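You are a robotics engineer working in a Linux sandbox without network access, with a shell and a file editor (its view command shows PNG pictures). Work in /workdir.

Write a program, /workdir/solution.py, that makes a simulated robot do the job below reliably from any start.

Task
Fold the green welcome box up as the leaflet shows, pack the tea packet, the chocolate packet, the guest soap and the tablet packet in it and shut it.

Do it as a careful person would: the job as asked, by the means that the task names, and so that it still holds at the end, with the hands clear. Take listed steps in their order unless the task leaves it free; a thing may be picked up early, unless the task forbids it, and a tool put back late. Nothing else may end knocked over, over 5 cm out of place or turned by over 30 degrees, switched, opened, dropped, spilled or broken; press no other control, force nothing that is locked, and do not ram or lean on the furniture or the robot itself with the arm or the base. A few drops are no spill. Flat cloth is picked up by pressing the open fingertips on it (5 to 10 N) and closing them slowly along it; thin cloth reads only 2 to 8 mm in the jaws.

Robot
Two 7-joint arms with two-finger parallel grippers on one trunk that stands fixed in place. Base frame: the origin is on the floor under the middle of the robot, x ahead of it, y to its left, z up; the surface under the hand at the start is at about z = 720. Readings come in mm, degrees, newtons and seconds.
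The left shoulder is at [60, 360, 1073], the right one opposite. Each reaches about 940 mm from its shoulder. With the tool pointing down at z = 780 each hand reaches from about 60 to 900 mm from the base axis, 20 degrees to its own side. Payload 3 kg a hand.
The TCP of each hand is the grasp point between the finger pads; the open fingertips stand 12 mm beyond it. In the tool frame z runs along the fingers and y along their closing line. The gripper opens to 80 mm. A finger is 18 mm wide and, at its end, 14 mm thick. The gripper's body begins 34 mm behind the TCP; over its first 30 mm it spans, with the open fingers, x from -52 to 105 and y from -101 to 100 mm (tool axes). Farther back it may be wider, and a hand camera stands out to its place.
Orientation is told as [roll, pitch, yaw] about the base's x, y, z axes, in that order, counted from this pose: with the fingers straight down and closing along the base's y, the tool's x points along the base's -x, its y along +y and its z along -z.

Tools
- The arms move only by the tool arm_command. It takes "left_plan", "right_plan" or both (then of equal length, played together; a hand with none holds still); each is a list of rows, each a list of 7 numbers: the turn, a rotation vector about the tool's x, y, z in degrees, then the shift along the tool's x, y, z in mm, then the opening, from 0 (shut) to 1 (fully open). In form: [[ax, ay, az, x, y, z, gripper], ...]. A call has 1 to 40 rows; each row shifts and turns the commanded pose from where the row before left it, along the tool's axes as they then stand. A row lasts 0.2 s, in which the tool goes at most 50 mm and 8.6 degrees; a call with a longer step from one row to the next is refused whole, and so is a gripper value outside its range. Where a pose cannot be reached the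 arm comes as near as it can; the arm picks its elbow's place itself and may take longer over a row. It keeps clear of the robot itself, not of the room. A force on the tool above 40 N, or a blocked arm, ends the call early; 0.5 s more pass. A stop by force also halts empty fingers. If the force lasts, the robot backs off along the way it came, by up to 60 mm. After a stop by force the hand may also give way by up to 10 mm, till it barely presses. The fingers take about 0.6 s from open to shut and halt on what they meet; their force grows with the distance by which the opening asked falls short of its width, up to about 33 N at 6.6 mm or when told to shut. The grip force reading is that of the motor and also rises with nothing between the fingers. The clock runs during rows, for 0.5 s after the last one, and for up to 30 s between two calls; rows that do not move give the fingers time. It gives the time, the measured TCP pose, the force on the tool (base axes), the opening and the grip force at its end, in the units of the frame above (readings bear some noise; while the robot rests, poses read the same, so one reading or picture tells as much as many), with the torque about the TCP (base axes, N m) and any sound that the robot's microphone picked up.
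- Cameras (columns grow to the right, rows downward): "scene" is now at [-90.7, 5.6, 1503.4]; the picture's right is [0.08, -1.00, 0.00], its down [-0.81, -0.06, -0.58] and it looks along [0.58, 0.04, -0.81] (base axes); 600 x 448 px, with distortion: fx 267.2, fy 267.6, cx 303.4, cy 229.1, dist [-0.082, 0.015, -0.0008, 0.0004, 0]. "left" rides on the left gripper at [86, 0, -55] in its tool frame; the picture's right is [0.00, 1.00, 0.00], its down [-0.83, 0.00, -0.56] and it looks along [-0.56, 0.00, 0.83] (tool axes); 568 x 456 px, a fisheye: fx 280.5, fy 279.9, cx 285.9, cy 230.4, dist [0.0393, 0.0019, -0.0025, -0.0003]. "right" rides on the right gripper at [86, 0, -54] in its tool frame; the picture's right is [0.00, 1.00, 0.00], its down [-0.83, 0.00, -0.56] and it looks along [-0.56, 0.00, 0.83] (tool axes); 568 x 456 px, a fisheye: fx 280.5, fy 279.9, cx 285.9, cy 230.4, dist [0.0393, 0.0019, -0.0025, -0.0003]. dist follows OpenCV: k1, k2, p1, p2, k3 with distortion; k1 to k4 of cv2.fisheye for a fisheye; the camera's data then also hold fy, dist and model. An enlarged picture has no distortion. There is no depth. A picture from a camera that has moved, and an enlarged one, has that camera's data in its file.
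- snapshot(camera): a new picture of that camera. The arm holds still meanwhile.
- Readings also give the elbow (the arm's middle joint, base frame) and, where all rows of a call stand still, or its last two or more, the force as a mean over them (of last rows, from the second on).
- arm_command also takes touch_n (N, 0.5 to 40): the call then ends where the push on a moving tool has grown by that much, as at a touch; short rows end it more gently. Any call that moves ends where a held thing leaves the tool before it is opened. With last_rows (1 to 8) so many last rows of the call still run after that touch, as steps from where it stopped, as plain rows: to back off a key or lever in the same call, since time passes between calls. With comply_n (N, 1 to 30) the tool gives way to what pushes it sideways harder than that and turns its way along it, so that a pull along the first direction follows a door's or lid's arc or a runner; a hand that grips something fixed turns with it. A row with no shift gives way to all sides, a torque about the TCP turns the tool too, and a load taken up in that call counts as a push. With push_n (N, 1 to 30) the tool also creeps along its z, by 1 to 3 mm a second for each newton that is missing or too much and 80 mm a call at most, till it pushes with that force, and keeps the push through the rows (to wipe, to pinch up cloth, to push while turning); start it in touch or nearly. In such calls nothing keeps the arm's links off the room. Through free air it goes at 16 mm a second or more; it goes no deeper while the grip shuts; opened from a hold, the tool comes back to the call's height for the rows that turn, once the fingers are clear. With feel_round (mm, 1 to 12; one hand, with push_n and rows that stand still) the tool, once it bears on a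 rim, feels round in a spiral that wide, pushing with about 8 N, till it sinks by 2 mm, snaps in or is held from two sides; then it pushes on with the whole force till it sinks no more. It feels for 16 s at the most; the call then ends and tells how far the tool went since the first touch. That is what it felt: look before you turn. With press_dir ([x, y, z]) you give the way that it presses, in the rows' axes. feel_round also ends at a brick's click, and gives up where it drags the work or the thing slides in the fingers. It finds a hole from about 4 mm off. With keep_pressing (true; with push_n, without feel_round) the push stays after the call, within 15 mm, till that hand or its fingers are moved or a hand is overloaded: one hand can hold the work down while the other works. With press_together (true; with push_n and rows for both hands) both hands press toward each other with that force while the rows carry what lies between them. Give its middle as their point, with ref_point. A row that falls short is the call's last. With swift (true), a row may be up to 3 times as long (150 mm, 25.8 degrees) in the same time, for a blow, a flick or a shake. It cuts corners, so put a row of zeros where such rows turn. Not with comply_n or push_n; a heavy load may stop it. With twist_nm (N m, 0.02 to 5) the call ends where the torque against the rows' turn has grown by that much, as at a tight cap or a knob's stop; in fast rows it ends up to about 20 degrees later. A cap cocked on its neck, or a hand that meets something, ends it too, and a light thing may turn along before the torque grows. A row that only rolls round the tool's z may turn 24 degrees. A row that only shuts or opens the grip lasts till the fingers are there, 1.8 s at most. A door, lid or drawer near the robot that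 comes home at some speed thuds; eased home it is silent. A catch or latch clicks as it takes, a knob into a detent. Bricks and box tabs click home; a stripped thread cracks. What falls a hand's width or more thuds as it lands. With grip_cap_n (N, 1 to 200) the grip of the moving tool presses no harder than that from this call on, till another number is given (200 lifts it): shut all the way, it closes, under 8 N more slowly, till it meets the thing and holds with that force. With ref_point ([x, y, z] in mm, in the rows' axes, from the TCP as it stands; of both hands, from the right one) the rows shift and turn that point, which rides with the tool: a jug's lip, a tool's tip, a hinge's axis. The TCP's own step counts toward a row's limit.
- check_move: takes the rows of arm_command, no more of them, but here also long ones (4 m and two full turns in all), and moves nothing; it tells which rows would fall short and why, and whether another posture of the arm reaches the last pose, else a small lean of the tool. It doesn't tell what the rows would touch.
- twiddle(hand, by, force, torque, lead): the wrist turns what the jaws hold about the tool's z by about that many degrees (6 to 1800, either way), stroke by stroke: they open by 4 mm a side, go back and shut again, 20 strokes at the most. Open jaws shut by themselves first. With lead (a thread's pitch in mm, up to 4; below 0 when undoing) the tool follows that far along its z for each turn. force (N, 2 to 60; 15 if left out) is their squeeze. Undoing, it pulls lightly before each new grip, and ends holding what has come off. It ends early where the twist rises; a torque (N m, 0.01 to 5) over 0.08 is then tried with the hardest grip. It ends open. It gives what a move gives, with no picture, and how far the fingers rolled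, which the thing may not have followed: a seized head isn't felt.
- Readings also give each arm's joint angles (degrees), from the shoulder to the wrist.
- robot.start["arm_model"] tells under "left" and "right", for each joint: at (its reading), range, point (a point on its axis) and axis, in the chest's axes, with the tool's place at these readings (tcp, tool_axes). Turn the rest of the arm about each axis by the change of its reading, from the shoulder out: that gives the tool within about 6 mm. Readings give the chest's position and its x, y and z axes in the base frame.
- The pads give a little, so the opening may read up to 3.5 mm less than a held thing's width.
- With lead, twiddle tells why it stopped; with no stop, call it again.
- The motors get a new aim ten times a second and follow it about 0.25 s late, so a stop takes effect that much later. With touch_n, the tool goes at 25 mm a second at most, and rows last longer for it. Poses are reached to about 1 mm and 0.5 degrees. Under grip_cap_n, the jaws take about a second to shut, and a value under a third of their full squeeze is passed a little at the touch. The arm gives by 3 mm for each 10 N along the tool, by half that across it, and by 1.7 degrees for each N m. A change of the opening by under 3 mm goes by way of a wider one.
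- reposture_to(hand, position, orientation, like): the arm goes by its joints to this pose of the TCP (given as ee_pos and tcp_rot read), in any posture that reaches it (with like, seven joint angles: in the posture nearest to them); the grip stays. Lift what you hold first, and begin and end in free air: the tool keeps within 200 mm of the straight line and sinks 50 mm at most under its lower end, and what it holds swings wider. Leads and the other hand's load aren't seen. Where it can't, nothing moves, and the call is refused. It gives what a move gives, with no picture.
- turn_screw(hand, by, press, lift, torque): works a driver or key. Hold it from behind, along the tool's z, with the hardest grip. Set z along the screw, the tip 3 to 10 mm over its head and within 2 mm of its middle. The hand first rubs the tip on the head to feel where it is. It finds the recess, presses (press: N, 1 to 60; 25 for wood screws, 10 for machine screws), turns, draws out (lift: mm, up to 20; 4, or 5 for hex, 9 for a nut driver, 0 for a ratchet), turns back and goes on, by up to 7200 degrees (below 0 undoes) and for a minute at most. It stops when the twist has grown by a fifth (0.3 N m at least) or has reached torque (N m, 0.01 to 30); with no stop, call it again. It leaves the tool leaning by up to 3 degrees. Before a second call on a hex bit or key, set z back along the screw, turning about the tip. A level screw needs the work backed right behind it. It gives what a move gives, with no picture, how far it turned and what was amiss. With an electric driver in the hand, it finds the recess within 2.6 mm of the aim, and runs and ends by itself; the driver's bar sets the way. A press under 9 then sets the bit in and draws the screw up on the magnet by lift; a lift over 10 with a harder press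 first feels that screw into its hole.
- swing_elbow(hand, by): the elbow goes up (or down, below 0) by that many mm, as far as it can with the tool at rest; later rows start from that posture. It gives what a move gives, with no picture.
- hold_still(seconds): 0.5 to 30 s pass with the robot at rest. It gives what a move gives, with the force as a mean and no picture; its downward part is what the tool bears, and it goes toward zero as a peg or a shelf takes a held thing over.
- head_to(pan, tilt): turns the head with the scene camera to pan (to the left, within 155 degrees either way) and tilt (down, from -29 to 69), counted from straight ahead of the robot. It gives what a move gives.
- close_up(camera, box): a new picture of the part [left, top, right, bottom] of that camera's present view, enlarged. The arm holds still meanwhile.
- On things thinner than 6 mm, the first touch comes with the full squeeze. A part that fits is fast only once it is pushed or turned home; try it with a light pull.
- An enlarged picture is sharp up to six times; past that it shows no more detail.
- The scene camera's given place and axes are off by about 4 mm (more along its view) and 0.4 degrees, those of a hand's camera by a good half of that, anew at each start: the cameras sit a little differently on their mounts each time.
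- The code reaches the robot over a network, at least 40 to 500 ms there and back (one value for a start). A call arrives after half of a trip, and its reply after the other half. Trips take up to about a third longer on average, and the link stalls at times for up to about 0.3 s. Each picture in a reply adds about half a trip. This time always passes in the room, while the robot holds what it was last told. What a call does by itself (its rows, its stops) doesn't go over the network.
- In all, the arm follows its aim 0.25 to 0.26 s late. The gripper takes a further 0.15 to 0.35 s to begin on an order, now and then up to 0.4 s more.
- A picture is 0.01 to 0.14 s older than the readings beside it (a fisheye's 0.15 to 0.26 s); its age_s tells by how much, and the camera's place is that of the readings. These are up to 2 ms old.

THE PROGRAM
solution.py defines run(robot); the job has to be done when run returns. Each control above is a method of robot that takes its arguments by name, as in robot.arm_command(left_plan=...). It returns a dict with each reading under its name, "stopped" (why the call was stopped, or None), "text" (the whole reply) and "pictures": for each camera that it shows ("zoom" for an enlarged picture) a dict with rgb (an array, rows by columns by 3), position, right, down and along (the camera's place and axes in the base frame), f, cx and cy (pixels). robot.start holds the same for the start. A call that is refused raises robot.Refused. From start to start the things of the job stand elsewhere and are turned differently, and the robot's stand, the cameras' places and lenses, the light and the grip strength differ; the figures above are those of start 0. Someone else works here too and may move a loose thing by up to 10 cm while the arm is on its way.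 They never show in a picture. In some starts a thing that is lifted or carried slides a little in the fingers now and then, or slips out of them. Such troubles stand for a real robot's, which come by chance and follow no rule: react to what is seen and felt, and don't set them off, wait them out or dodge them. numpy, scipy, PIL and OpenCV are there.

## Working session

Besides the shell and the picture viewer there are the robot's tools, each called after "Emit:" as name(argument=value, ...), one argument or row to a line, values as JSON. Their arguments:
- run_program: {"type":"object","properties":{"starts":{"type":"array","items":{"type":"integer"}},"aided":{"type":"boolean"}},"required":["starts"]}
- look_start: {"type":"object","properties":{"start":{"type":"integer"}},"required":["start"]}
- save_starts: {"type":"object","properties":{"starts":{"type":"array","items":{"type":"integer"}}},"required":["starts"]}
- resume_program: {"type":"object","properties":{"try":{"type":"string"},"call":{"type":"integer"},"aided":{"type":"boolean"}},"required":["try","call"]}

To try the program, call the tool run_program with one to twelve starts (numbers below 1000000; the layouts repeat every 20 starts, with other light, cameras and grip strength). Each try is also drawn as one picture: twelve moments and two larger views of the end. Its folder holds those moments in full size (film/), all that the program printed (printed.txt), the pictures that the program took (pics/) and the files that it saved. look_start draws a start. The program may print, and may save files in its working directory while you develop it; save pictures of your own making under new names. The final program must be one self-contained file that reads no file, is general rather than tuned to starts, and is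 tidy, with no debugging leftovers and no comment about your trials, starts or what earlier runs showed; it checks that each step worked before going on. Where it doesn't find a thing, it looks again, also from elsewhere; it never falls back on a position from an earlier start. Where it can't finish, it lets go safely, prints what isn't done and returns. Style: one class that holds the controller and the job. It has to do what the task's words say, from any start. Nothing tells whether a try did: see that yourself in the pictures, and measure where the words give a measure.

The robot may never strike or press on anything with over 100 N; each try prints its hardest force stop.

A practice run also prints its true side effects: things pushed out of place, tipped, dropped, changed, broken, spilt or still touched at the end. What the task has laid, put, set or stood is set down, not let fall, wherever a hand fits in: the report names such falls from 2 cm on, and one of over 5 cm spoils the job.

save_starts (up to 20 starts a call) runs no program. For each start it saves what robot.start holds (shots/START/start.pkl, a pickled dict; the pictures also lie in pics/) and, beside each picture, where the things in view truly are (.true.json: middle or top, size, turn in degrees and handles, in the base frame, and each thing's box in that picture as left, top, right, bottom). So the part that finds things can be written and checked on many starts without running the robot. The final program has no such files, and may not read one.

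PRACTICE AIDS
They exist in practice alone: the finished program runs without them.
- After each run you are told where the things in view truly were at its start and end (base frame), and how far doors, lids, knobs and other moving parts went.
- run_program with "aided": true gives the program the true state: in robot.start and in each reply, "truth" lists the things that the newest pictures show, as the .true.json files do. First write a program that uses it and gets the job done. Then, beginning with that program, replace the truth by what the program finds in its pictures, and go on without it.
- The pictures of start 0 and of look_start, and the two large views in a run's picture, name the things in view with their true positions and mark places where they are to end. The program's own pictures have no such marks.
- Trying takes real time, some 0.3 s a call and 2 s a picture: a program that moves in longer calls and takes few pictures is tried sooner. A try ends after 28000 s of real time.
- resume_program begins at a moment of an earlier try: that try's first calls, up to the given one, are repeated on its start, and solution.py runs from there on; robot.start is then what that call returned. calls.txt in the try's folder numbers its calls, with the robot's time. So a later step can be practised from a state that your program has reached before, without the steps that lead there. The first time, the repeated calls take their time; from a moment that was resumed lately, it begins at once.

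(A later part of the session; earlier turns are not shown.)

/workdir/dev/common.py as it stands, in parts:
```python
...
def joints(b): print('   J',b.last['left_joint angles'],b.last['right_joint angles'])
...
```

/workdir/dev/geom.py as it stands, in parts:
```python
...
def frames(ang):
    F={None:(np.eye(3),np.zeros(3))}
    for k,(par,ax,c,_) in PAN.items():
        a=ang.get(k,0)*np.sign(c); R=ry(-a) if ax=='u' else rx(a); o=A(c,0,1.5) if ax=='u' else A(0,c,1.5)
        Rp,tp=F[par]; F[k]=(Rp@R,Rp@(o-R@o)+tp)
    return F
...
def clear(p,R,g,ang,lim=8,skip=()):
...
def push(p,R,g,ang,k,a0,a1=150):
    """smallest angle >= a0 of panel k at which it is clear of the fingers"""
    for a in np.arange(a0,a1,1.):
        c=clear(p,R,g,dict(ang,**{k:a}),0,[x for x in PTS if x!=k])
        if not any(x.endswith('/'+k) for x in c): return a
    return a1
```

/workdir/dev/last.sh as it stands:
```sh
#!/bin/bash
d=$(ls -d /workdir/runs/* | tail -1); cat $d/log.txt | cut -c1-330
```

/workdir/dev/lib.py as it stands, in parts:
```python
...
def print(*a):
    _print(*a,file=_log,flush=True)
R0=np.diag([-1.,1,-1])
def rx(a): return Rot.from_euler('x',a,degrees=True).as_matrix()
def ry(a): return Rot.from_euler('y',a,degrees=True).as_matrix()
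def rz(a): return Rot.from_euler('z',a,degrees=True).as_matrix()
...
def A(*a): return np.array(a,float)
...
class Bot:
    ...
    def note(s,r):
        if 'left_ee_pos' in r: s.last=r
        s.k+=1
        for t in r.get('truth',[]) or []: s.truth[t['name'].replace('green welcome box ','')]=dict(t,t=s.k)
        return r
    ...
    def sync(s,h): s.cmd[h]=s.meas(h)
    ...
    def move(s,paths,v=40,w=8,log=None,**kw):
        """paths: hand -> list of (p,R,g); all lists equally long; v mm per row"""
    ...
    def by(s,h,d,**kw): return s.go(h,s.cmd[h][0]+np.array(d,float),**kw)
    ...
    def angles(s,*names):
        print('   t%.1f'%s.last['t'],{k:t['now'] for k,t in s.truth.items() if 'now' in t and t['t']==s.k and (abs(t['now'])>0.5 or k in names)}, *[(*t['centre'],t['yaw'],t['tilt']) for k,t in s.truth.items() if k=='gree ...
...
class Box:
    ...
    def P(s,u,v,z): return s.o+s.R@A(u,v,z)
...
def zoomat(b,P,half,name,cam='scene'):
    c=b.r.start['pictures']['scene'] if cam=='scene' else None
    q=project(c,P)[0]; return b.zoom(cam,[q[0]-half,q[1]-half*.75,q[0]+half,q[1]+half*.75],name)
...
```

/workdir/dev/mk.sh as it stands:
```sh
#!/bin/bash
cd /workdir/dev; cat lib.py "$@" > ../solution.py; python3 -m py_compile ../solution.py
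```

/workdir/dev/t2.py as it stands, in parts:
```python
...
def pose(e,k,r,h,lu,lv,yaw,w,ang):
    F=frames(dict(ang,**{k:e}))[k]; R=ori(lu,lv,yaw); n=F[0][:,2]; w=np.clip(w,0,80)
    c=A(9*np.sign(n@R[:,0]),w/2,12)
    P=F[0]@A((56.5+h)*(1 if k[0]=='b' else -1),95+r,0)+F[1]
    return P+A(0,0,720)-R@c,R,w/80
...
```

```bash
cd /workdir/dev; for f in e19.py e20.py e21.py e23.py e24.py; do echo "### $f"; cat $f; done
```

```text
### e19.py
def run(robot):
    b=Bot(robot); B=Box(365.04,24.62,1.42); H,P=Rr,L
    Z=lambda n:(zoomat(b,B.P(0,0,20),75,n))
    b.by(P,[-3,0,8],v=4)
    T=B.T(-90); off=(0,14,12); v=24; N=10
    b.move({P:[B.pose((-119,v,4),T,off)+(0,),S]}); b.sync(P); r=b.by(P,[0,0,-8],v=.8,touch_n=1.5); z0=b.meas(P)[0][2]
    press(b,H,B,26,(-5,0))
    b.by(P,B.R@A(2,0,0.3),v=1); pd=list(T.T@B.R@A(1,0,0))
    b.move({P:[S]*5},push_n=N,press_dir=pd,log='push'); b.angles()
    p0=b.cmd[P][0].copy()
    b.move({P:[(p0+B.R@A(58.5*(1-cos(a)),0,58.5*sin(a)),None,None) for a in steps(0,24,3)]},push_n=N,press_dir=pd,log='lift'); b.angles(); print(b.F(H))
    b.move({P:[(p0+B.R@A(-7,0,12),None,None),S]},v=8,log='back'); b.angles(); b.sync(P)
    b.move({P:[(p0+B.R@A(-4,0,1.5),None,None),(p0+B.R@A(-1,0,1.5),None,None),S]},v=8,log='re'); b.angles(); b.sync(P)
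    b.move({P:[S]*4},push_n=8,press_dir=pd,log='push'); b.angles()
    p0=b.cmd[P][0].copy()
    b.move({P:[(p0+B.R@A(58.5*(cos(7)-cos(a)),0,58.5*(sin(a)-sin(7))),None,None) for a in steps(7,45,4)]},push_n=8,press_dir=pd,log='lift2'); b.angles(); print(b.F(H))
    T=B.T(0,pitch=1); off=(-9,0,12)
    b.move({P:[B.pose((-126,v,22),B.T(-90),(0,14,12))+(None,),B.pose((-122,0,12),T,off)+(.3,),S]},v=15,log='re'); b.angles(); b.sync(P)
    if b.truth['front wall']['now']<16: return
    def pt(a):
        al=np.interp(a,[25,70],[0,25]); Ta=B.T(0,pitch=-al)
        w=lambda r:A(-56.5-r*cos(a)-1.5*sin(a),0,1.5+r*sin(a)-1.5*cos(a))
        tip=w(45) if a>90-al else w(58.5)+13.5*A(sin(al),0,-cos(al))
        tip[2]=max(tip[2],3)
        return B.pose(tip,Ta,off)+(None,)
    a0=24
    for a,wait in ((65,0),(90,8),(107,0)):
        b.move({P:[pt(t) for t in steps(a0,a,6)]},v=8,log=''); still(b,P,4,f'to{a}'); b.angles()
        if wait: b.note(robot.hold_still(seconds=wait)); still(b,P,4); b.angles()
        a0=a-35
        b.move({P:[pt(t) for t in steps(a,a0,11)]},v=10); b.angles()
    b.note(robot.hold_still(seconds=3)); b.angles(); joints(b)
### e20.py
def run(robot):
    b=Bot(robot); B=Box(365.04,24.62,1.42); H,P=Rr,L
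    off=(-9,0,12)
    def pt(a):
        al=np.interp(a,[15,60],[0,25]); Ta=B.T(0,pitch=-al)
        w=lambda r:A(-56.5-r*cos(a)-1.5*sin(a),0,1.5+r*sin(a)-1.5*cos(a))
        tip=w(45) if a>90-al else w(58.5)+13.5*A(sin(al),0,-cos(al))
        tip[2]=max(tip[2],3)
        return B.pose(tip,Ta,off)+(None,)
    b.move({P:[B.pose((-118,0,4),B.T(0),off)+(None,)]},v=8)
    a0=15
    for a,wait,back in ((65,0,20),(90,8,40),(110,0,45),(125,0,50)):
        r=b.move({P:[pt(t) for t in steps(a0,a,6)]},v=8,log=''); still(b,P,4,f'to{a}'); b.angles()
        if r['stopped']: break
        if wait: b.note(robot.hold_still(seconds=wait)); still(b,P,4); b.angles()
        a0=back
        b.move({P:[pt(t) for t in steps(a,a0,11)]},v=10); still(b,P,3); b.angles()
    b.note(robot.hold_still(seconds=3)); b.angles(); joints(b)
### e21.py
def run(robot):
    b=Bot(robot); B=Box(365.9,24.62,1.42); H,P=Rr,L
    off=(-9,0,12)
    b.by(H,[0,0,40]); b.sync(H)
    TH=B.T(yaw=90,roll=15); oH=(9,0,12)
    b.move({H:[B.pose((40,-120,120),B.T(yaw=150,pitch=15),oH)+(1,),B.pose((0,-180,30),TH,oH)+(1,)]},log='hgo'); b.sync(H); joints(b)
    hold(b,H,B,(0,-180),TH,oH,n=24,want=(-2,0))
    def pt(a,v=-40):
        al=np.interp(a,[15,60,120,170],[0,25,25,10]); Ta=B.T(0,pitch=-al)
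        w=lambda r:A(-56.5-r*cos(a)-1.5*sin(a),v,1.5+r*sin(a)-1.5*cos(a))
        tip=w(45) if a>90-al else w(58.5)+13.5*A(sin(al),0,-cos(al))
        tip[2]=max(tip[2],3)
        if a>180-al: tip[2]+=18*sin(a-180+al)
        return B.pose(tip,Ta,off)+(0,)
    a0=50
    b.move({P:[pt(a0)]},v=15); b.sync(P)
    for a,wait,back in ((145,0,65),(163,0,75),(163,15,75),(176,0,80)):
        r=b.move({P:[pt(t) for t in steps(a0,a,8)]},v=8,log='',touch_n=None) if 0 else b.move({P:[pt(t) for t in steps(a0,a,8)]},v=8,log='')
        still(b,P,3,f'to{a}'); b.angles()
        if r['stopped']: break
        if wait: b.note(robot.hold_still(seconds=wait)); still(b,P,3); b.angles()
        a0=back
        b.move({P:[pt(t) for t in steps(a,a0,11)]},v=10); still(b,P,3); b.angles()
    b.note(robot.hold_still(seconds=15)); b.angles(); joints(b)
### e23.py
def run(robot):
    b=Bot(robot); B=Box(374,23.3,-.5); H,P=Rr,L
    b.by(P,[-50,0,15],v=10); b.by(P,[0,0,60]); b.sync(P); b.angles()
    b.by(H,[0,0,14],v=5); b.sync(H)
    TH=B.T(yaw=90,roll=20); oH=(9,0,12)
    b.move({H:[B.pose((0,-190,12),TH,oH)+(1,)],P:[B.pose((270,-30,100),B.T(0),(9,0,12))+(.55,)]}); b.sync(H); b.sync(P)
    ls=(59,109.5,52.4); rel=lambda a:A(.82,.2)*min(a,16)
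    ed=lambda a:chain(a,rel(a),ls)
    path=[(220.9-ed(a)[0][0],ed(a)[0][1]) for a in np.arange(0,16.1,1.)]
    p2,pose,rho=edge_lift(b,P,B,(277.4,-22),(-1,0),B.T(0),-1,2.8,24,path,between=lambda:hold(b,H,B,(0,-190),TH,oH,n=27,want=(2,0)),W=60)
    a1=np.interp(24,[q[1] for q in path],np.arange(0,16.1,1.)); q=B.R.T@(p2-B.o); u0=q[0]-ed(a1)[0][0]; print('a1',a1,'u0',u0)
    def pt(a):
        (u,z),th=ed(a); d=A(cos(th),0,sin(th)); tip=A(u0+u,q[1],z)
        ov=np.interp(a,[a1,35,45,70],[24-q[2],11,11,20])
        tip=tip+(A(0,0,-ov) if th<90 else -ov*d)
        return pose(B.P(*tip),np.interp(a,[50,80],[rho,0]))
    a0=a1
    for a in (12,20,30,45,70,110,130,136):
        r=b.move({P:[pt(t) for t in steps(a0,a,2 if a<50 else 4)]},v=15,log=f'to{a}'); b.angles(); a0=a
        if r['stopped']: return
    b.note(robot.hold_still(seconds=3)); b.angles()
    b.move({P:[pt(t) for t in steps(136,60,6)]},v=30,log='back'); b.angles(); b.by(P,[0,0,40]); b.angles(); joints(b)
### e24.py
def run(robot):
    b=Bot(robot); B=Box(373,23.3,-.5); H,P=Rr,L
    ls=(59,109.5,52.4); rel=lambda a:A(.8,.2)*min(a,14)
    ed=lambda a:chain(a,rel(a),ls)
    Q=b.cmd[P][1]; c2=A(9,-44,12); p2=b.cmd[P][0]+Q@c2; n=B.R@A(-1,0,0)
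    q=B.R.T@(p2-B.o); aa=np.arange(0,20,.5); a1=np.interp(q[2]+10,[ed(a)[0][1] for a in aa],aa); u0=q[0]-ed(a1)[0][0]; print(q,a1,u0)
    def pt(a,R=Q):
        (u,z),th=ed(a); d=A(cos(th),0,sin(th)); tip=A(np.interp(a,[60,80],[u0,56.5])+u,q[1],z); ov=np.interp(a,[60,80],[10,18])
        tip=tip+(A(0,0,-ov) if th<90 else -ov*d)
        return (B.P(*tip)-R@c2,R,None)
    a0=a1
    for a in (20,35,62,100,139):
        r=b.move({P:[pt(t) for t in steps(a0,a,2 if a<40 else 4)]},v=15,log=f'to{a}'); b.angles(); a0=a
        print('  c2',B.R.T@(b.meas(P)[0]+Q@c2-B.o),B.R.T@(A(*b.truth['tuck flap']['handles'][0])-B.o))
        if r['stopped']: return
    b.note(robot.hold_still(seconds=5)); b.angles()
    b.move({P:[pt(t) for t in steps(136,58,6)]},v=30,log='back'); b.angles(); b.by(P,[0,0,40]); b.angles(); joints(b)
```

```bash
cd /workdir; ls runs | tail -5; ls runs/041_start0 runs/041_start0/film; ls pics start0/pics; cat dev/t1.py dev/t2.py
```

```text
037_start0
038_start0
039_start0
040_start0
041_start0
runs/041_start0:
calls.txt
film
film.png
log.txt
printed.txt
solution.py

runs/041_start0/film:
00_144s.png
01_144s.png
02_152s.png
03_152s.png
04_152s.png
05_152s.png
06_165s.png
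07_165s.png
08_165s.png
09_165s.png
10_169s.png
11_169s.png
pics:

start0/pics:
000_left.json
000_left.png
000_right.json
000_right.png
000_scene.json
000_scene.png
from geom import *
import builtins; print=builtins.print
B=Box(0,0,0); ang=dict(front=79,back=78,lid=1)
def ori(lu,lv,yaw): return ry(lu)@rx(-lv)@rz(yaw)@R0
def trace(way,k,ang,n=3):
    a=ang.get(k,0)
    for w0,w1 in zip(way,way[1:]):
        for s in np.linspace(0,1,n+1)[(w0 is not way[0]):]:
            u,v,z,lu,lv=A(*w0)*(1-s)+A(*w1)*s
            p,R=B.pose((u,v,z),ori(lu,lv,0))
            a=push(p,R,0,ang,k,a)
            print(A(u,v,z,lu,lv),a,clear(p,R,0,dict(ang,**{k:a}),6,[k]))
trace([(82,170,28,-28,25),(82,149,28,-28,25),(58,143,29,-27,23),(38,130,30,-20,15),(25,108,31,-12,8),(24,90,32,-11,2),(30,76,32,-11,0)],'beL',ang,2)
print()
trace([(-86,170,24,0,0),(-86,145,24,0,0),(-55,140,24,0,0),(-32,125,24,0,0),(-24,100,24,0,0),(-28,80,24,0,0)],'feL',dict(ang,beL=78),2)
from geom import *
import builtins; print=builtins.print
from scipy.optimize import minimize
B=Box(0,0,0); ang=dict(front=79,back=78,lid=1)
def ori(lu,lv,yaw): return ry(lu)@rx(-lv)@rz(yaw)@R0
def pose(e,k,r,h,lu,lv,yaw,w,ang):
    F=frames(dict(ang,**{k:e}))[k]; R=ori(lu,lv,yaw); n=F[0][:,2]; w=np.clip(w,0,80)
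    c=A(9*np.sign(n@R[:,0]),w/2,12)
    P=F[0]@A((56.5+h)*(1 if k[0]=='b' else -1),95+r,0)+F[1]
    return P+A(0,0,720)-R@c,R,w/80
for fe in (0,78):
  ang['feL']=fe; print('front ear',fe); x=A(36,28,0,35,-90,80)
  for e in (-10,15,35,55,75,95,115,135):
    def f(x,show=False):
        p,R,g=pose(e,'beL',*x,ang); c=clear(p,R,g,dict(ang,beL=e),15)
        c={k:v for k,v in c.items() if k not in('tip+/beL','shank+/beL')}
        if show: print(e,x,p+12*R[:,2]+g*40*R[:,1]-A(0,0,720),{k:v for k,v in c.items() if v<9})
        return sum((15-v)**2 for v in c.values())+5*max(0,x[0]-40)**2+5*max(0,28-x[0])**2+5*max(0,x[1]-32)**2+.003*(x[2]**2+x[3]**2+(x[4]-min(0,e-90))**2)+.01*np.sum((x-x0)**2)+max(0,x[5]-80)**2
    x0=x.copy(); x=minimize(f,x,method='Nelder-Mead',options=dict(maxfev=400,initial_simplex=np.vstack([x,x+np.diag([-6,5,-10,-10,20,-15])]))).x; f(x,True)
```

View /workdir/start0/pics/000_scene.png

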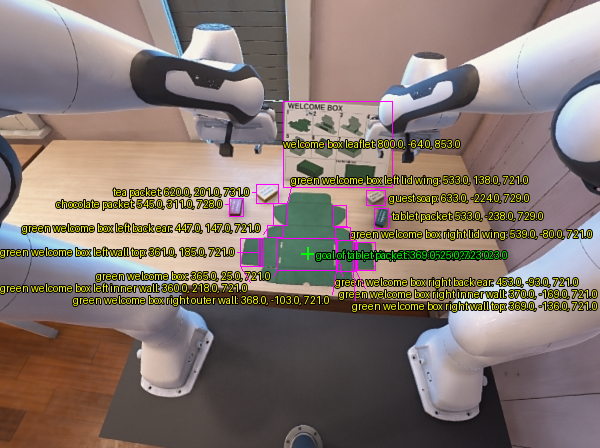

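```bash
cd /workdir/dev; cat > t3.py <<'E'
from geom import *
import builtins; print=builtins.print
B=Box(0,0,0); ang=dict(front=79,back=78,lid=1)
def ori(lu,lv,yaw): return ry(lu)@rx(-lv)@rz(yaw)@R0
def trace(way,k,ang,g,n=2):
    a=ang.get(k,0)
    for w0,w1 in zip(way,way[1:]):
        for s in np.linspace(0,1,n+1)[(w0 is not way[0]):]:
            u,v,z,lu,lv,yaw=A(*w0)*(1-s)+A(*w1)*s
            p,R=B.pose((u,v,z),ori(lu,lv,yaw),(0,40*g,12))
            a=push(p,R,g,ang,k,a)
            print(A(u,v,z,lu,lv,yaw),a,clear(p,R,g,dict(ang,**{k:a}),7,[k]))
trace([(76,190,45,0,35,-75),(76,132,30,0,35,-75),(52,140,28,0,30,-74),(38,136,31,0,29,-67),(26,126,32,0,27,-56),(18,113,32,0,23,-44),(15,97,32,-1,20,-32),(17,82,32,-4,17,-20),(25,68,35,-8,20,-8)],'beL',ang,1)
E
python3 t3.py
```

```text
[ 76. 190.  45.   0.  35. -75.] 0.0 {}
[ 76.  161.   37.5   0.   35.  -75. ] 0.0 {}
[ 76. 132.  30.   0.  35. -75.] 0.0 {'body/wL': 5.2}
[ 64.  136.   29.    0.   32.5 -74.5] 4.0 {}
[ 52. 140.  28.   0.  30. -74.] 16.0 {}
[ 45.  138.   29.5   0.   29.5 -70.5] 25.0 {}
[ 38. 136.  31.   0.  29. -67.] 35.0 {'shank-/feL': 6.6}
[ 32.  131.   31.5   0.   28.  -61.5] 45.0 {}
[ 26. 126.  32.   0.  27. -56.] 54.0 {}
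[ 22.  119.5  32.    0.   25.  -50. ] 65.0 {}
[ 18. 113.  32.   0.  23. -44.] 74.0 {}
[ 16.5 105.   32.   -0.5  21.5 -38. ] 85.0 {}
[ 15.  97.  32.  -1.  20. -32.] 95.0 {}
[ 16.   89.5  32.   -2.5  18.5 -26. ] 105.0 {}
[ 17.  82.  32.  -4.  17. -20.] 115.0 {}
[ 21.   75.   33.5  -6.   18.5 -14. ] 126.0 {}
[25. 68. 35. -8. 20. -8.] 136.0 {}
```

```bash
cd /workdir/dev; cat > e25.py <<'E'
def run(robot):
    b=Bot(robot); B=Box(373,23.3,-.5); H,P=Rr,L
    ori=lambda lu,lv,yaw:B.R@ry(lu)@rx(-lv)@rz(yaw)@R0
    fork=lambda u,v,z,lu,lv,yaw:B.pose((u,v,z),ori(lu,lv,yaw),(0,40,12))+(1,)
    b.by(P,[0,0,25]); b.sync(P)
    b.move({P:[fork(76,260,230,0,20,-40),fork(76,230,80,0,35,-75),fork(76,190,45,0,35,-75)]},log='go'); b.sync(P); joints(b)
    b.move({P:[fork(76,136,30,0,35,-75)]},v=15,log='in'); b.angles()
    W=[(52,140,28,0,30,-74),(38,136,31,0,29,-67),(26,126,32,0,27,-56),(18,113,32,0,23,-44),(15,97,32,-1,20,-32),(17,82,32,-4,17,-20),(25,68,35,-8,20,-8)]
    for seg in (W[:3],W[3:5],W[5:]):
        r=b.move({P:[fork(*w) for w in seg]},v=12,log='be'); b.angles()
        if r['stopped']: return
    b.note(robot.hold_still(seconds=3)); b.angles(); zoomat(b,B.P(0,60,30),60,'be')
    b.move({P:[fork(*w) for w in W[::-1][1:5]]+[fork(26,150,50,0,27,-56)]},v=20,log='out'); b.angles()
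    tip=lambda u,v,z,lu=0,lv=0:B.pose((u,v,z),ori(lu,lv,0))+(0,)
    b.move({P:[fork(10,200,110,0,15,-40),tip(-86,190,90),tip(-86,170,24),tip(-86,145,24)]},log='go'); b.angles()
    W=[(-55,140,24),(-32,125,24),(-24,100,24),(-25,91,24)]
    for seg in (W[:2],W[2:]):
        r=b.move({P:[tip(*w) for w in seg]},v=12,log='fe'); b.angles()
        if r['stopped']: return
    b.note(robot.hold_still(seconds=3)); b.angles()
    b.move({P:[tip(-24,100,24),tip(-30,125,24),tip(-30,150,70)]},v=20,log='out'); b.angles(); zoomat(b,B.P(0,60,30),60,'fe')
E
./mk.sh common.py e25.py
```

```text
(no output)
```

Emit:
resume_program(
  try="041_start0",
  call=80,
  aided=true,
)

```text
start 0: the program crashed; ended at 185 s after 7 calls; force stops 0; side effects: wb box left back ear is still touched; wb box right inner is still touched; picture: runs/042_start0/film.png
truly, at the start (base frame, mm): green welcome box middle [365.0, 25.0, 721.0], turned -89.0 degrees; tea packet middle [620.0, 201.0, 731.0], turned 140.0 degrees; green welcome box inside top [369.0, 25.0, 723.0], turned -89.0 degrees; chocolate packet middle [545.0, 311.0, 728.0], turned -176.0 degrees; guest soap middle [633.0, -224.0, 729.0], turned -53.0 degrees; tablet packet middle [533.0, -238.0, 729.0], turned 161.0 degrees; green welcome box right lid wing middle [539.0, -80.0, 721.0], turned to 0.0 degrees (shut 90.0, open 0.0); green welcome box right back ear middle [453.0, -93.0, 721.0], turned to 0.0 degrees (shut 90.0, open 0.0); welcome box leaflet middle [800.0, -64.0, 853.0], turned -91.0 degrees; green welcome box right inner wall middle [370.0, -169.0, 721.0], turned to 0.0 degrees (shut 90.0, open 0.0); green welcome box left back ear middle [447.0, 147.0, 721.0], turned to 0.0 degrees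 (shut 90.0, open 0.0); green welcome box right wall top middle [369.0, -136.0, 721.0], turned to 0.0 degrees (shut 90.0, open 0.0); green welcome box left lid wing middle [533.0, 138.0, 721.0], turned to 0.0 degrees (shut 90.0, open 0.0); green welcome box left inner wall middle [360.0, 218.0, 721.0], turned to 0.0 degrees (shut 90.0, open 0.0); green welcome box left wall top middle [361.0, 185.0, 721.0], turned to 0.0 degrees (shut 90.0, open 0.0); green welcome box right outer wall middle [368.0, -103.0, 721.0], turned to -0.0 degrees (shut 90.0, open 0.0)
truly, at the end (base frame, mm): green welcome box middle [373.0, 23.0, 722.0], turned -90.0 degrees; tea packet middle [620.0, 201.0, 731.0], turned 140.0 degrees; green welcome box inside top [377.0, 23.0, 723.0], turned -90.0 degrees; chocolate packet middle [545.0, 311.0, 728.0], turned -176.0 degrees; guest soap middle [633.0, -224.0, 729.0], turned -53.0 degrees; tablet packet middle [533.0, -238.0, 729.0], turned 161.0 degrees; green welcome box right inner wall middle [373.0, -170.0, 721.0], turned to 0.8 degrees (shut 90.0, open 0.0); green welcome box right wall top middle [373.0, -138.0, 721.0], turned to -0.7 degrees (shut 90.0, open 0.0); green welcome box right outer wall middle [373.0, -105.0, 722.0], turned to -0.0 degrees (shut 90.0, open 0.0); green welcome box left back ear middle [422.0, 102.0, 755.0], turned to 130.5 degrees (shut 90.0, open 0.0); green welcome box back wall middle [441.0, 23.0, 749.0], turned to 69.0 degrees (shut 90.0, open 0.0); green welcome box front wall middle [312.0, 23.0, 750.0], turned to 79.6 degrees (shut 90.0, open 0.0); green welcome box right front ear middle [311.0, -97.0, 749.0], turned to -0.9 degrees (shut 90.0, open 0.0); green welcome box right back ear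 middle [440.0, -97.0, 748.0], turned to -1.2 degrees (shut 90.0, open 0.0); green welcome box lid middle [470.0, 23.0, 828.0], turned to 0.8 degrees (shut 90.0, open 0.0); green welcome box left outer wall middle [374.0, 151.0, 722.0], turned to 0.0 degrees (shut 90.0, open 0.0)
truly, parts that move: green welcome box right lid wing turns from 90 (shut) to 0 (open) degrees: 0 at the start, 0 to 0.1 on the way, 0.1 at the end; green welcome box right back ear turns from 90 (shut) to 0 (open) degrees: 0 at the start, -4.5 to 0.1 on the way, -1.2 at the end; green welcome box right inner wall turns from 90 (shut) to 0 (open) degrees: 0 at the start, 0 to 1.5 on the way, 0.8 at the end; green welcome box left back ear turns from 90 (shut) to 0 (open) degrees: 0 at the start, -1.2 to 130.5 on the way, 130.5 at the end; green welcome box right wall top turns from 90 (shut) to 0 (open) degrees: 0 at the start, -0.7 to 0.9 on the way, -0.7 at the end; green welcome box left lid wing turns from 90 (shut) to 0 (open) degrees: 0 at the start, 0 to 0 on the way, 0 at the end; green welcome box left inner wall turns from 90 (shut) to 0 (open) degrees: 0 at the start, 0 to 0 on the way, -0 at the end; green welcome box left wall top turns from 90 (shut) to 0 (open) degrees: 0 at the start, 0 to 0 on the way, 0 at the end
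Traceback (most recent call last):
  File "solution.py", line 167, in run
    b.note(robot.hold_still(seconds=3)); b.angles(); zoomat(b,B.P(0,60,30),60,'be')
                                                     ~~~~~~^^^^^^^^^^^^^^^^^^^^^^^^
  File "solution.py", line 96, in zoomat
    c=b.r.start['pictures']['scene'] if cam=='scene' else None
      ~~~~~~~~~~~~~~~~~~~~~^^^^^^^^^
KeyError: 'scene'
```

```bash
cd /workdir/dev; ./last.sh
```

```text
t169.8  l [ 523.3   -1.3 1001.1] err[ 0.4 -0.3 -1.1] 0.1d F[ 0.1 -0.1 -0.7] g60.0  stops so far: 1, the hardest at 46 N
t173.4 go l [413.4 210.9 779.9] err[ 1.4 -0.5 -0.9] 0.5d F[-1.2  0.2 -0.3] g80.0  stops so far: 1, the hardest at 46 N
   J [120.6, -43.3, -123.7, 159.4, -7.9, 0.3, -77.0] [-5.4, 33.2, 15.3, 155.8, -47.7, -16.1, -35.3]
t175.0 in l [410.5 157.4 765.4] err[-1.   0.  -0.4] 0.2d F[ 0.6  0.2 -1.1] g80.0  stops so far: 1, the hardest at 46 N
   t175.0 {'right inner wall': 0.8, 'right wall top': -0.7, 'right front ear': -1.0, 'right back ear': -1.2, 'left back ear': -1.2} (373.0, 23.0, 722.0, -90.0, 0)
t176.9 be l [365.9 136.1 771.9] err[-0.9  1.2 -0.9] 0.4d F[ 0.7  1.2 -0.3] g80.0  stops so far: 1, the hardest at 46 N
   t176.9 {'right inner wall': 0.8, 'right wall top': -0.7, 'right front ear': -0.9, 'right back ear': -1.2, 'left back ear': 50.6, 'left front ear': -0.9} (373.0, 23.0, 722.0, -90.0, 0)
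t179.4 be l [366.1  92.1 773.4] err[-0.9 -0.5 -1.1] 0.3d F[1.  0.3 0. ] g80.0  stops so far: 1, the hardest at 46 N
   t179.4 {'right inner wall': 0.8, 'right wall top': -0.7, 'right front ear': -0.9, 'right back ear': -1.2, 'front wall': 79.6, 'back wall': 78.9, 'left back ear': 95.6, 'left front ear': -0.9} (373.0, 23.0, 722.0, -90.0, 0)
t181.0 be l [389.2  58.6 779.9] err[-0.1  0.6  1.1] 0.3d F[ 0.6  0.9 -0.6] g80.0  stops so far: 1, the hardest at 46 N
   t181.0 {'right inner wall': 0.8, 'right wall top': -0.7, 'right front ear': -0.9, 'right back ear': -1.2, 'lid': 0.9, 'front wall': 79.6, 'back wall': 69.0, 'left back ear': 130.5} (373.0, 23.0, 722.0, -90.0, 0)
   t184.7 {'right inner wall': 0.8, 'right wall top': -0.7, 'right front ear': -0.9, 'right back ear': -1.2, 'lid': 0.8, 'front wall': 79.6, 'back wall': 69.0, 'left back ear': 130.5} (373.0, 23.0, 722.0, -90.0, 0)
```

```bash
cd /workdir/dev; tail -3 ../runs/042_start0/calls.txt | cut -c1-150; python3 - <<'E'
s=open('lib.py').read()
s=s.replace("""    c=b.r.start['pictures']['scene'] if cam=='scene' else None
""","""    if not hasattr(b,'scene'): b.scene=b.r.start['pictures'].get('scene') or b.r.snapshot(camera='scene')['pictures']['scene']
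    c=b.scene
""")
open('lib.py','w').write(s)
s=open('e25.py').read()
a=s.index("    b.by(P,[0,0,25])"); e=s.index("    b.move({P:[fork(*w) for w in W[::-1]")
s=s[:a]+"    W=[(52,140,28,0,30,-74),(38,136,31,0,29,-67),(26,126,32,0,27,-56),(18,113,32,0,23,-44),(15,97,32,-1,20,-32),(17,82,32,-4,17,-20),(25,68,35,-8,20,-8)]\n"+s[e:]
open('e26.py','w').write(s)
E
./mk.sh common.py e26.py
```

```text
85 179.4 s arm_command
86 181.0 s arm_command
87 184.7 s hold_still
```

Emit:
resume_program(
  try="042_start0",
  call=87,
  aided=true,
)

```text
start 0: the program ran to its end; ended at 193 s after 4 calls; force stops 1, the hardest at 40 N; side effects: wb box right inner is still touched; wb box left front ear is still touched; picture: runs/043_start0/film.png
truly, at the start (base frame, mm): green welcome box middle [365.0, 25.0, 721.0], turned -89.0 degrees; tea packet middle [620.0, 201.0, 731.0], turned 140.0 degrees; green welcome box inside top [369.0, 25.0, 723.0], turned -89.0 degrees; chocolate packet middle [545.0, 311.0, 728.0], turned -176.0 degrees; guest soap middle [633.0, -224.0, 729.0], turned -53.0 degrees; tablet packet middle [533.0, -238.0, 729.0], turned 161.0 degrees; green welcome box right lid wing middle [539.0, -80.0, 721.0], turned to 0.0 degrees (shut 90.0, open 0.0); green welcome box right back ear middle [453.0, -93.0, 721.0], turned to 0.0 degrees (shut 90.0, open 0.0); welcome box leaflet middle [800.0, -64.0, 853.0], turned -91.0 degrees; green welcome box right inner wall middle [370.0, -169.0, 721.0], turned to 0.0 degrees (shut 90.0, open 0.0); green welcome box left back ear middle [447.0, 147.0, 721.0], turned to 0.0 degrees (shut 90.0, open 0.0); green welcome box right wall top middle [369.0, -136.0, 721.0], turned to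 0.0 degrees (shut 90.0, open 0.0); green welcome box left lid wing middle [533.0, 138.0, 721.0], turned to 0.0 degrees (shut 90.0, open 0.0); green welcome box left inner wall middle [360.0, 218.0, 721.0], turned to 0.0 degrees (shut 90.0, open 0.0); green welcome box left wall top middle [361.0, 185.0, 721.0], turned to 0.0 degrees (shut 90.0, open 0.0); green welcome box right outer wall middle [368.0, -103.0, 721.0], turned to -0.0 degrees (shut 90.0, open 0.0)
truly, at the end (base frame, mm): green welcome box middle [397.0, 15.0, 721.0], turned -98.0 degrees; tea packet middle [620.0, 201.0, 731.0], turned 140.0 degrees; green welcome box inside top [401.0, 14.0, 723.0], turned -98.0 degrees; chocolate packet middle [545.0, 311.0, 728.0], turned -176.0 degrees; guest soap middle [633.0, -224.0, 729.0], turned -53.0 degrees; tablet packet middle [533.0, -238.0, 729.0], turned 161.0 degrees; green welcome box right inner wall middle [371.0, -177.0, 721.0], turned to 0.2 degrees (shut 90.0, open 0.0); green welcome box left front ear middle [361.0, 140.0, 750.0], turned to 13.3 degrees (shut 90.0, open 0.0); green welcome box right wall top middle [376.0, -145.0, 722.0], turned to -0.3 degrees (shut 90.0, open 0.0); green welcome box right outer wall middle [380.0, -112.0, 722.0], turned to 0.0 degrees (shut 90.0, open 0.0); green welcome box left outer wall middle [414.0, 142.0, 722.0], turned to 0.3 degrees (shut 90.0, open 0.0); green welcome box left wall top middle [418.0, 174.0, 722.0], turned to 0.8 degrees (shut 90.0, open 0.0); green welcome box right front ear middle [323.0, -96.0, 750.0], turned to -1.0 degrees (shut 90.0, open 0.0); green welcome box right back ear middle [448.0, -113.0, 748.0], turned to -1.2 degrees (shut 90.0, open 0.0); green welcome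 box left inner wall middle [423.0, 206.0, 723.0], turned to 1.2 degrees (shut 90.0, open 0.0); green welcome box left back ear middle [454.0, 110.0, 756.0], turned to 74.0 degrees (shut 90.0, open 0.0)
truly, parts that move: green welcome box right lid wing turns from 90 (shut) to 0 (open) degrees: 0 at the start, 0 to 0.1 on the way, 0.1 at the end; green welcome box right back ear turns from 90 (shut) to 0 (open) degrees: 0 at the start, -1.2 to 0 on the way, -1.2 at the end; green welcome box right inner wall turns from 90 (shut) to 0 (open) degrees: 0 at the start, 0 to 0.8 on the way, 0.2 at the end; green welcome box left back ear turns from 90 (shut) to 0 (open) degrees: 0 at the start, -1.2 to 130.6 on the way, 74 at the end; green welcome box right wall top turns from 90 (shut) to 0 (open) degrees: 0 at the start, -0.7 to 0 on the way, -0.3 at the end; green welcome box left lid wing turns from 90 (shut) to 0 (open) degrees: 0 at the start, 0 to 0 on the way, 0 at the end; green welcome box left inner wall turns from 90 (shut) to 0 (open) degrees: 0 at the start, 0 to 1.8 on the way, 1.2 at the end; green welcome box left wall top turns from 90 (shut) to 0 (open) degrees: 0 at the start, 0 to 5.4 on the way, 0.8 at the end
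```

```bash
cd /workdir/dev; ./last.sh; ls $(ls -d ../runs/* | tail -1)
```

```text
t186.9 out l [366.8 157.5 790.2] err[-0.2 -1.4 -0.6] 0.4d F[-0.8  0.   0.2] g79.9  stops so far: 1, the hardest at 46 N
   t186.9 {'right inner wall': 0.8, 'right wall top': -0.7, 'left back ear': 74.1, 'right front ear': -0.9, 'right back ear': -1.2, 'left front ear': -0.9} (373.0, 23.0, 722.0, -90.0, 0)
t190.0 go l [288.  169.4 753.8] err[-0.3  0.4 -2.2] 0.5d F[-0.4 -0.4 -1.2] g0.3  stops so far: 1, the hardest at 46 N
   t190.0 {'right inner wall': 0.8, 'right wall top': -0.7, 'left back ear': 74.0, 'right front ear': -0.9, 'right back ear': -1.2, 'left front ear': -0.9} (373.0, 23.0, 722.0, -90.0, 0)
t191.9 fe l [342.2 154.6 756.9] err[0.1 6.  0.9] 0.8d F[-5.6 16.   8.6] g0.3  stops so far: 1, the hardest at 46 N
   t191.9 {'right inner wall': 0.6, 'right wall top': -0.6, 'right outer wall': 2.2, 'left back ear': 74.0, 'right front ear': -1.0, 'right back ear': -1.2, 'left outer wall': -9.4, 'left front ear': 32.9, 'left wall top': 5.4, 'left inner wall': 1.8} (381.0, 20.0, 725.0, -92.0, 2)
t192.9 fe l [344.  150.7 757.1] err[0. 0. 0.] 0.0d F[ 0.7 -0.3 -0.1] g0.3 stopped in row 3 (right hand): F passed its limit at 40 N (the reading stops so far: 2, the hardest at 46 N
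   t192.9 {'left back ear': 74.0, 'right front ear': -1.0, 'right back ear': -1.2, 'left front ear': 13.3, 'left wall top': 0.8, 'left inner wall': 1.2} (397.0, 15.0, 721.0, -98.0, 0)
calls.txt
film
film.png
log.txt
printed.txt
solution.py
```

```bash
cd /workdir/dev; ls ../runs/043_start0/film; cat > t4.py <<'E'
from geom import *
import builtins; print=builtins.print
B=Box(0,0,0); ang=dict(front=79,back=78,lid=1,beL=74)
def ori(lu,lv,yaw): return ry(lu)@rx(-lv)@rz(yaw)@R0
def trace(way,k,ang,g,off,n=2):
    a=ang.get(k,0)
    for w0,w1 in zip(way,way[1:]):
        for s in np.linspace(0,1,n+1)[(w0 is not way[0]):]:
            u,v,z,lu,lv,yaw=A(*w0)*(1-s)+A(*w1)*s
            p,R=B.pose((u,v,z),ori(lu,lv,yaw),off)
            a=push(p,R,g,ang,k,a)
            print(A(u,v,z,lu,lv,yaw),a,clear(p,R,g,dict(ang,**{k:a}),4))
if __name__=='__main__':
  trace([(-86,145,24,0,0,0),(-55,140,24,0,0,0),(-32,125,24,0,0,0),(-24,100,24,0,0,0),(-25,91,24,0,0,0)],'feL',ang,0,(0,0,12),3)
E
python3 t4.py
```

```text
00_168s.png
01_168s.png
02_179s.png
03_179s.png
04_179s.png
05_179s.png
06_190s.png
07_190s.png
08_190s.png
09_190s.png
10_193s.png
11_193s.png
[-86. 145.  24.   0.   0.   0.] 0.0 {}
[-75.7 143.3  24.    0.    0.    0. ] 8.0 {'shank-/feL': 0.0}
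[-65.3 141.7  24.    0.    0.    0. ] 32.0 {'shank-/feL': 0.1}
[-55. 140.  24.   0.   0.   0.] 50.0 {'shank-/feL': 0.1}
[-47.3 135.   24.    0.    0.    0. ] 65.0 {'shank-/feL': 0.3}
[-39.7 130.   24.    0.    0.    0. ] 76.0 {'shank-/feL': 0.2}
[-32. 125.  24.   0.   0.   0.] 85.0 {'shank-/feL': 0.7}
[-29.3 116.7  24.    0.    0.    0. ] 99.0 {'shank-/feL': 0.2}
[-26.7 108.3  24.    0.    0.    0. ] 114.0 {'shank-/feL': 0.3}
[-24. 100.  24.   0.   0.   0.] 125.0 {'shank-/feL': 0.2}
[-24.3  97.   24.    0.    0.    0. ] 130.0 {'shank-/feL': 0.5}
[-24.7  94.   24.    0.    0.    0. ] 132.0 {'shank-/feL': 0.3}
[-25.  91.  24.   0.   0.   0.] 137.0 {'shank-/feL': 0.4}
```

View /workdir/runs/043_start0/film.png

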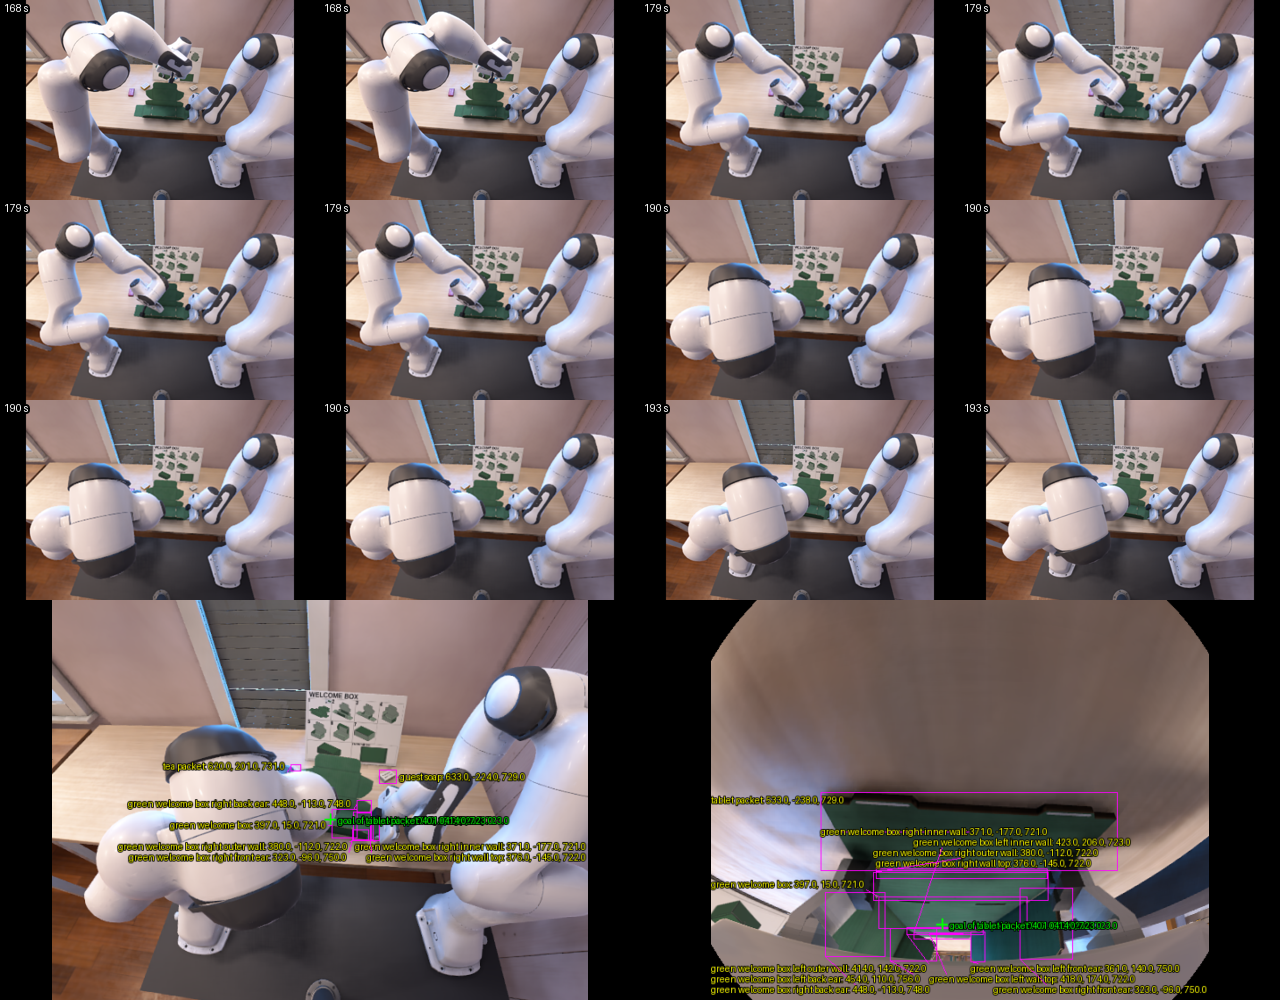

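```bash
cd /workdir/dev; cat > t5.py <<'E'
from geom import *
import builtins; print=builtins.print
from scipy.optimize import minimize
B=Box(0,0,0); ang=dict(front=79,back=78,lid=1,beL=74)
def ori(lu,lv,yaw): return ry(lu)@rx(-lv)@rz(yaw)@R0
def pose(e,k,r,h,lu,lv,yaw,w,ang):
    F=frames(dict(ang,**{k:e}))[k]; R=ori(lu,lv,yaw); n=F[0][:,2]; w=np.clip(w,0,80)
    c=A(9*np.sign(n@R[:,0]),w/2,12)
    P=F[0]@A((56.5+h)*(1 if k[0]=='b' else -1),95+r,0)+F[1]
    return P+A(0,0,720)-R@c,R,w/80
k='feL'
for lu,lv,yaw in ((-18,30,15),):
  for e in (-10,15,35,55,75,95,115,135):
    lu=np.interp(e,[0,90],[-18,0]); yaw=np.interp(e,[0,50,90],[20,15,0])
    p,R,g=pose(e,k,38,30,lu,lv,yaw,80,ang); c=clear(p,R,g,dict(ang,**{k:e}),12)
    print(e,A(lu,lv,yaw),p+12*R[:,2]+g*40*R[:,1]-A(0,0,720),c)
E
python3 t5.py
```

```text
-10 [-18.  30.  20.] [-78.7 129.5  28.3] {'tip+/feL': 0.2, 'shank+/feL': 0.9, 'tip-/front': 11.6}
15 [-15.   30.   18.5] [-62.6 129.6  31.7] {'tip+/feL': 0.7, 'shank+/feL': 4.0}
35 [-11.   30.   16.5] [-50.7 124.8  34.5] {'tip+/feL': 0.9, 'shank+/feL': 6.6}
55 [-7.  30.  13.1] [-41.3 116.3  36.7] {'tip+/feL': 1.0, 'shank+/feL': 8.9}
75 [-3.  30.   5.6] [-35.5 105.5  37.9] {'tip+/feL': 0.7, 'shank+/feL': 10.7}
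95 [ 0. 30.  0.] [-15.9  93.2  38.2] {'tip+/feL': 0.9}
115 [ 0. 30.  0.] [-18.8  80.3  37.6] {'tip+/feL': 1.3, 'shank+/feL': 11.5}
135 [ 0. 30.  0.] [-25.8  69.2  36.3] {'tip+/feL': 1.2, 'shank+/feL': 9.4}
```

```bash
cd /workdir/dev; cat > e27.py <<'E'
def run(robot):
    b=Bot(robot); B=Box(373,23.3,-.5); H,P=Rr,L
    ori=lambda lu,lv,yaw:B.R@ry(lu)@rx(-lv)@rz(yaw)@R0
    fork=lambda u,v,z,lu,lv,yaw:B.pose((u,v,z),ori(lu,lv,yaw),(0,40,12))+(1,)
    b.move({P:[fork(20,200,100,0,27,-45),fork(-85,190,80,-18,30,20),fork(-82,165,40,-18,30,20),fork(-80,131,28,-18,30,20)]},log='go'); b.angles(); joints(b)
    W=[(-62.6,129.6,31.7,-15,30,18.5),(-50.7,124.8,34.5,-11,30,16.5),(-41,116,36.7,-7,30,13),(-31,105,38,-3,30,5),(-20,93,38,0,30,0),(-19,80,37.6,0,30,0),(-25.8,69,36.3,0,30,0)]
    for seg in (W[:3],W[3:5],W[5:]):
        r=b.move({P:[fork(*w) for w in seg]},v=12,log='fe'); b.angles()
        if r['stopped']: return
    b.note(robot.hold_still(seconds=3)); b.angles()
    b.move({P:[fork(*w) for w in W[::-1][1:3]]+[fork(-25,120,42,0,30,0),fork(-25,135,90,0,30,0)]},v=20,log='out'); b.angles(); joints(b)
E
./mk.sh common.py e27.py; tail -5 ../runs/043_start0/calls.txt
```

```text
87 184.3 s hold_still
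88 186.9 s arm_command
89 190.0 s arm_command
90 191.9 s arm_command
91 192.9 s arm_command
```

Emit:
resume_program(
  try="043_start0",
  call=88,
  aided=true,
)

```text
start 0: the program ran to its end; ended at 201 s after 6 calls; force stops 0; side effects: wb box right inner is still touched; picture: runs/044_start0/film.png
truly, at the start (base frame, mm): green welcome box middle [365.0, 25.0, 721.0], turned -89.0 degrees; tea packet middle [620.0, 201.0, 731.0], turned 140.0 degrees; green welcome box inside top [369.0, 25.0, 723.0], turned -89.0 degrees; chocolate packet middle [545.0, 311.0, 728.0], turned -176.0 degrees; guest soap middle [633.0, -224.0, 729.0], turned -53.0 degrees; tablet packet middle [533.0, -238.0, 729.0], turned 161.0 degrees; green welcome box right lid wing middle [539.0, -80.0, 721.0], turned to 0.0 degrees (shut 90.0, open 0.0); green welcome box right back ear middle [453.0, -93.0, 721.0], turned to 0.0 degrees (shut 90.0, open 0.0); welcome box leaflet middle [800.0, -64.0, 853.0], turned -91.0 degrees; green welcome box right inner wall middle [370.0, -169.0, 721.0], turned to 0.0 degrees (shut 90.0, open 0.0); green welcome box left back ear middle [447.0, 147.0, 721.0], turned to 0.0 degrees (shut 90.0, open 0.0); green welcome box right wall top middle [369.0, -136.0, 721.0], turned to 0.0 degrees (shut 90.0, open 0.0); green welcome box left lid wing middle [533.0, 138.0, 721.0], turned to 0.0 degrees (shut 90.0, open 0.0); green welcome box left inner wall middle [360.0, 218.0, 721.0], turned to 0.0 degrees (shut 90.0, open 0.0); green welcome box left wall top middle [361.0, 185.0, 721.0], turned to 0.0 degrees (shut 90.0, open 0.0); green welcome box right outer wall middle [368.0, -103.0, 721.0], turned to -0.0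 degrees (shut 90.0, open 0.0)
truly, at the end (base frame, mm): green welcome box middle [374.0, 23.0, 722.0], turned -90.0 degrees; tea packet middle [620.0, 201.0, 731.0], turned 140.0 degrees; green welcome box inside top [378.0, 23.0, 723.0], turned -90.0 degrees; chocolate packet middle [545.0, 311.0, 728.0], turned -176.0 degrees; guest soap middle [633.0, -224.0, 729.0], turned -53.0 degrees; tablet packet middle [533.0, -238.0, 729.0], turned 161.0 degrees; green welcome box right inner wall middle [373.0, -170.0, 721.0], turned to 0.7 degrees (shut 90.0, open 0.0); green welcome box right wall top middle [373.0, -138.0, 721.0], turned to -0.7 degrees (shut 90.0, open 0.0); green welcome box right outer wall middle [373.0, -105.0, 722.0], turned to -0.0 degrees (shut 90.0, open 0.0); green welcome box right front ear middle [309.0, -97.0, 749.0], turned to -0.9 degrees (shut 90.0, open 0.0); green welcome box left front ear middle [332.0, 128.0, 755.0], turned to 65.3 degrees (shut 90.0, open 0.0); green welcome box right back ear middle [440.0, -97.0, 748.0], turned to -1.2 degrees (shut 90.0, open 0.0); green welcome box left back ear middle [418.0, 125.0, 756.0], turned to 74.0 degrees (shut 90.0, open 0.0); green welcome box left lid wing middle [470.0, 131.0, 829.0], turned to 0.0 degrees (shut 90.0, open 0.0); green welcome box left outer wall middle [374.0, 151.0, 722.0], turned to 0.0 degrees (shut 90.0, open 0.0); green welcome box left wall top middle [374.0, 184.0, 722.0], turned to 0.0 degrees (shut 90.0, open 0.0)
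truly, parts that move: green welcome box right lid wing turns from 90 (shut) to 0 (open) degrees: 0 at the start, 0 to 0 on the way, 0 at the end; green welcome box right back ear turns from 90 (shut) to 0 (open) degrees: 0 at the start, -1.2 to 0 on the way, -1.2 at the end; green welcome box right inner wall turns from 90 (shut) to 0 (open) degrees: 0 at the start, 0 to 0.8 on the way, 0.7 at the end; green welcome box left back ear turns from 90 (shut) to 0 (open) degrees: 0 at the start, 0 to 130.5 on the way, 74 at the end; green welcome box right wall top turns from 90 (shut) to 0 (open) degrees: 0 at the start, -0.7 to 0 on the way, -0.7 at the end; green welcome box left lid wing turns from 90 (shut) to 0 (open) degrees: 0 at the start, 0 to 0 on the way, 0 at the end; green welcome box left inner wall turns from 90 (shut) to 0 (open) degrees: 0 at the start, 0 to 0 on the way, -0 at the end; green welcome box left wall top turns from 90 (shut) to 0 (open) degrees: 0 at the start, 0 to 0 on the way, 0 at the end
```

```bash
cd /workdir/dev; ./last.sh
```

```text
t190.9 go l [298.  139.5 783.2] err[ 0.1 11.1  3.2] 0.4d F[-0.5  0.7 -0.4] g79.9  left hand out of reach, approached as far as the arm can: row 13 (row 13: joint 1, 5 at its end (1 is at the shoulder); short by 12.0 mm and 0.0 degrees) stops so far: 1, the hardest at 46 N
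   t190.9 {'right inner wall': 0.8, 'right wall top': -0.7, 'left back ear': 74.0, 'left front ear': -0.9, 'right front ear': -0.9, 'right back ear': -1.2, 'front wall': 79.5} (373.0, 23.0, 722.0, -90.0, 0)
   J [163.4, -18.3, -131.1, 158.4, 164.1, 20.2, -121.5] [-5.3, 33.2, 15.2, 155.8, -47.5, -16.1, -35.3]
t192.8 fe l [337.7 123.1 790.5] err[-0.4 11.2  3. ] 0.3d F[-0.3  0.9 -0.2] g79.9  stops so far: 1, the hardest at 46 N
   t192.8 {'right inner wall': 0.8, 'right wall top': -0.7, 'left back ear': 74.0, 'left front ear': 40.1, 'right front ear': -0.9, 'right back ear': -1.2, 'front wall': 84.2} (373.0, 23.0, 722.0, -90.0, 0)
t194.2 fe l [353.2  99.4 792. ] err[-0.4 11.6  3.6] 0.2d F[-0.2  1.   0.6] g79.9  stops so far: 1, the hardest at 46 N
   t194.2 {'right inner wall': 0.7, 'right wall top': -0.7, 'left back ear': 74.0, 'left front ear': 80.1, 'right front ear': -0.9, 'right back ear': -1.2, 'front wall': 84.0} (374.0, 23.0, 722.0, -90.0, 0)
t195.7 fe l [347.   75.8 791.4] err[-0.6 11.9  4.7] 0.1d F[ 0.5  1.7 -0.3] g79.9  stops so far: 1, the hardest at 46 N
   t195.7 {'right inner wall': 0.7, 'right wall top': -0.7, 'left back ear': 74.0, 'left front ear': 116.8, 'right front ear': -0.9, 'right back ear': -1.2, 'front wall': 75.4, 'back wall': 69.4} (374.0, 23.0, 722.0, -90.0, 0)
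   t199.3 {'right inner wall': 0.7, 'right wall top': -0.7, 'left back ear': 74.0, 'left front ear': 116.4, 'right front ear': -0.9, 'right back ear': -1.2, 'front wall': 75.3, 'back wall': 69.4} (374.0, 23.0, 722.0, -90.0, 0)
t201.3 out l [349.2 142.3 845. ] err[ 0.3 12.4  4.6] 0.2d F[ 0.4 -1.   0.6] g79.9  stops so far: 1, the hardest at 46 N
   t201.3 {'right inner wall': 0.7, 'right wall top': -0.7, 'left back ear': 74.0, 'left front ear': 65.3, 'right front ear': -0.9, 'right back ear': -1.2} (374.0, 23.0, 722.0, -90.0, 0)
   J [133.1, -39.7, -101.8, 144.5, 136.7, -16.5, -116.3] [-5.3, 33.2, 15.2, 155.8, -47.5, -16.2, -35.3]
```

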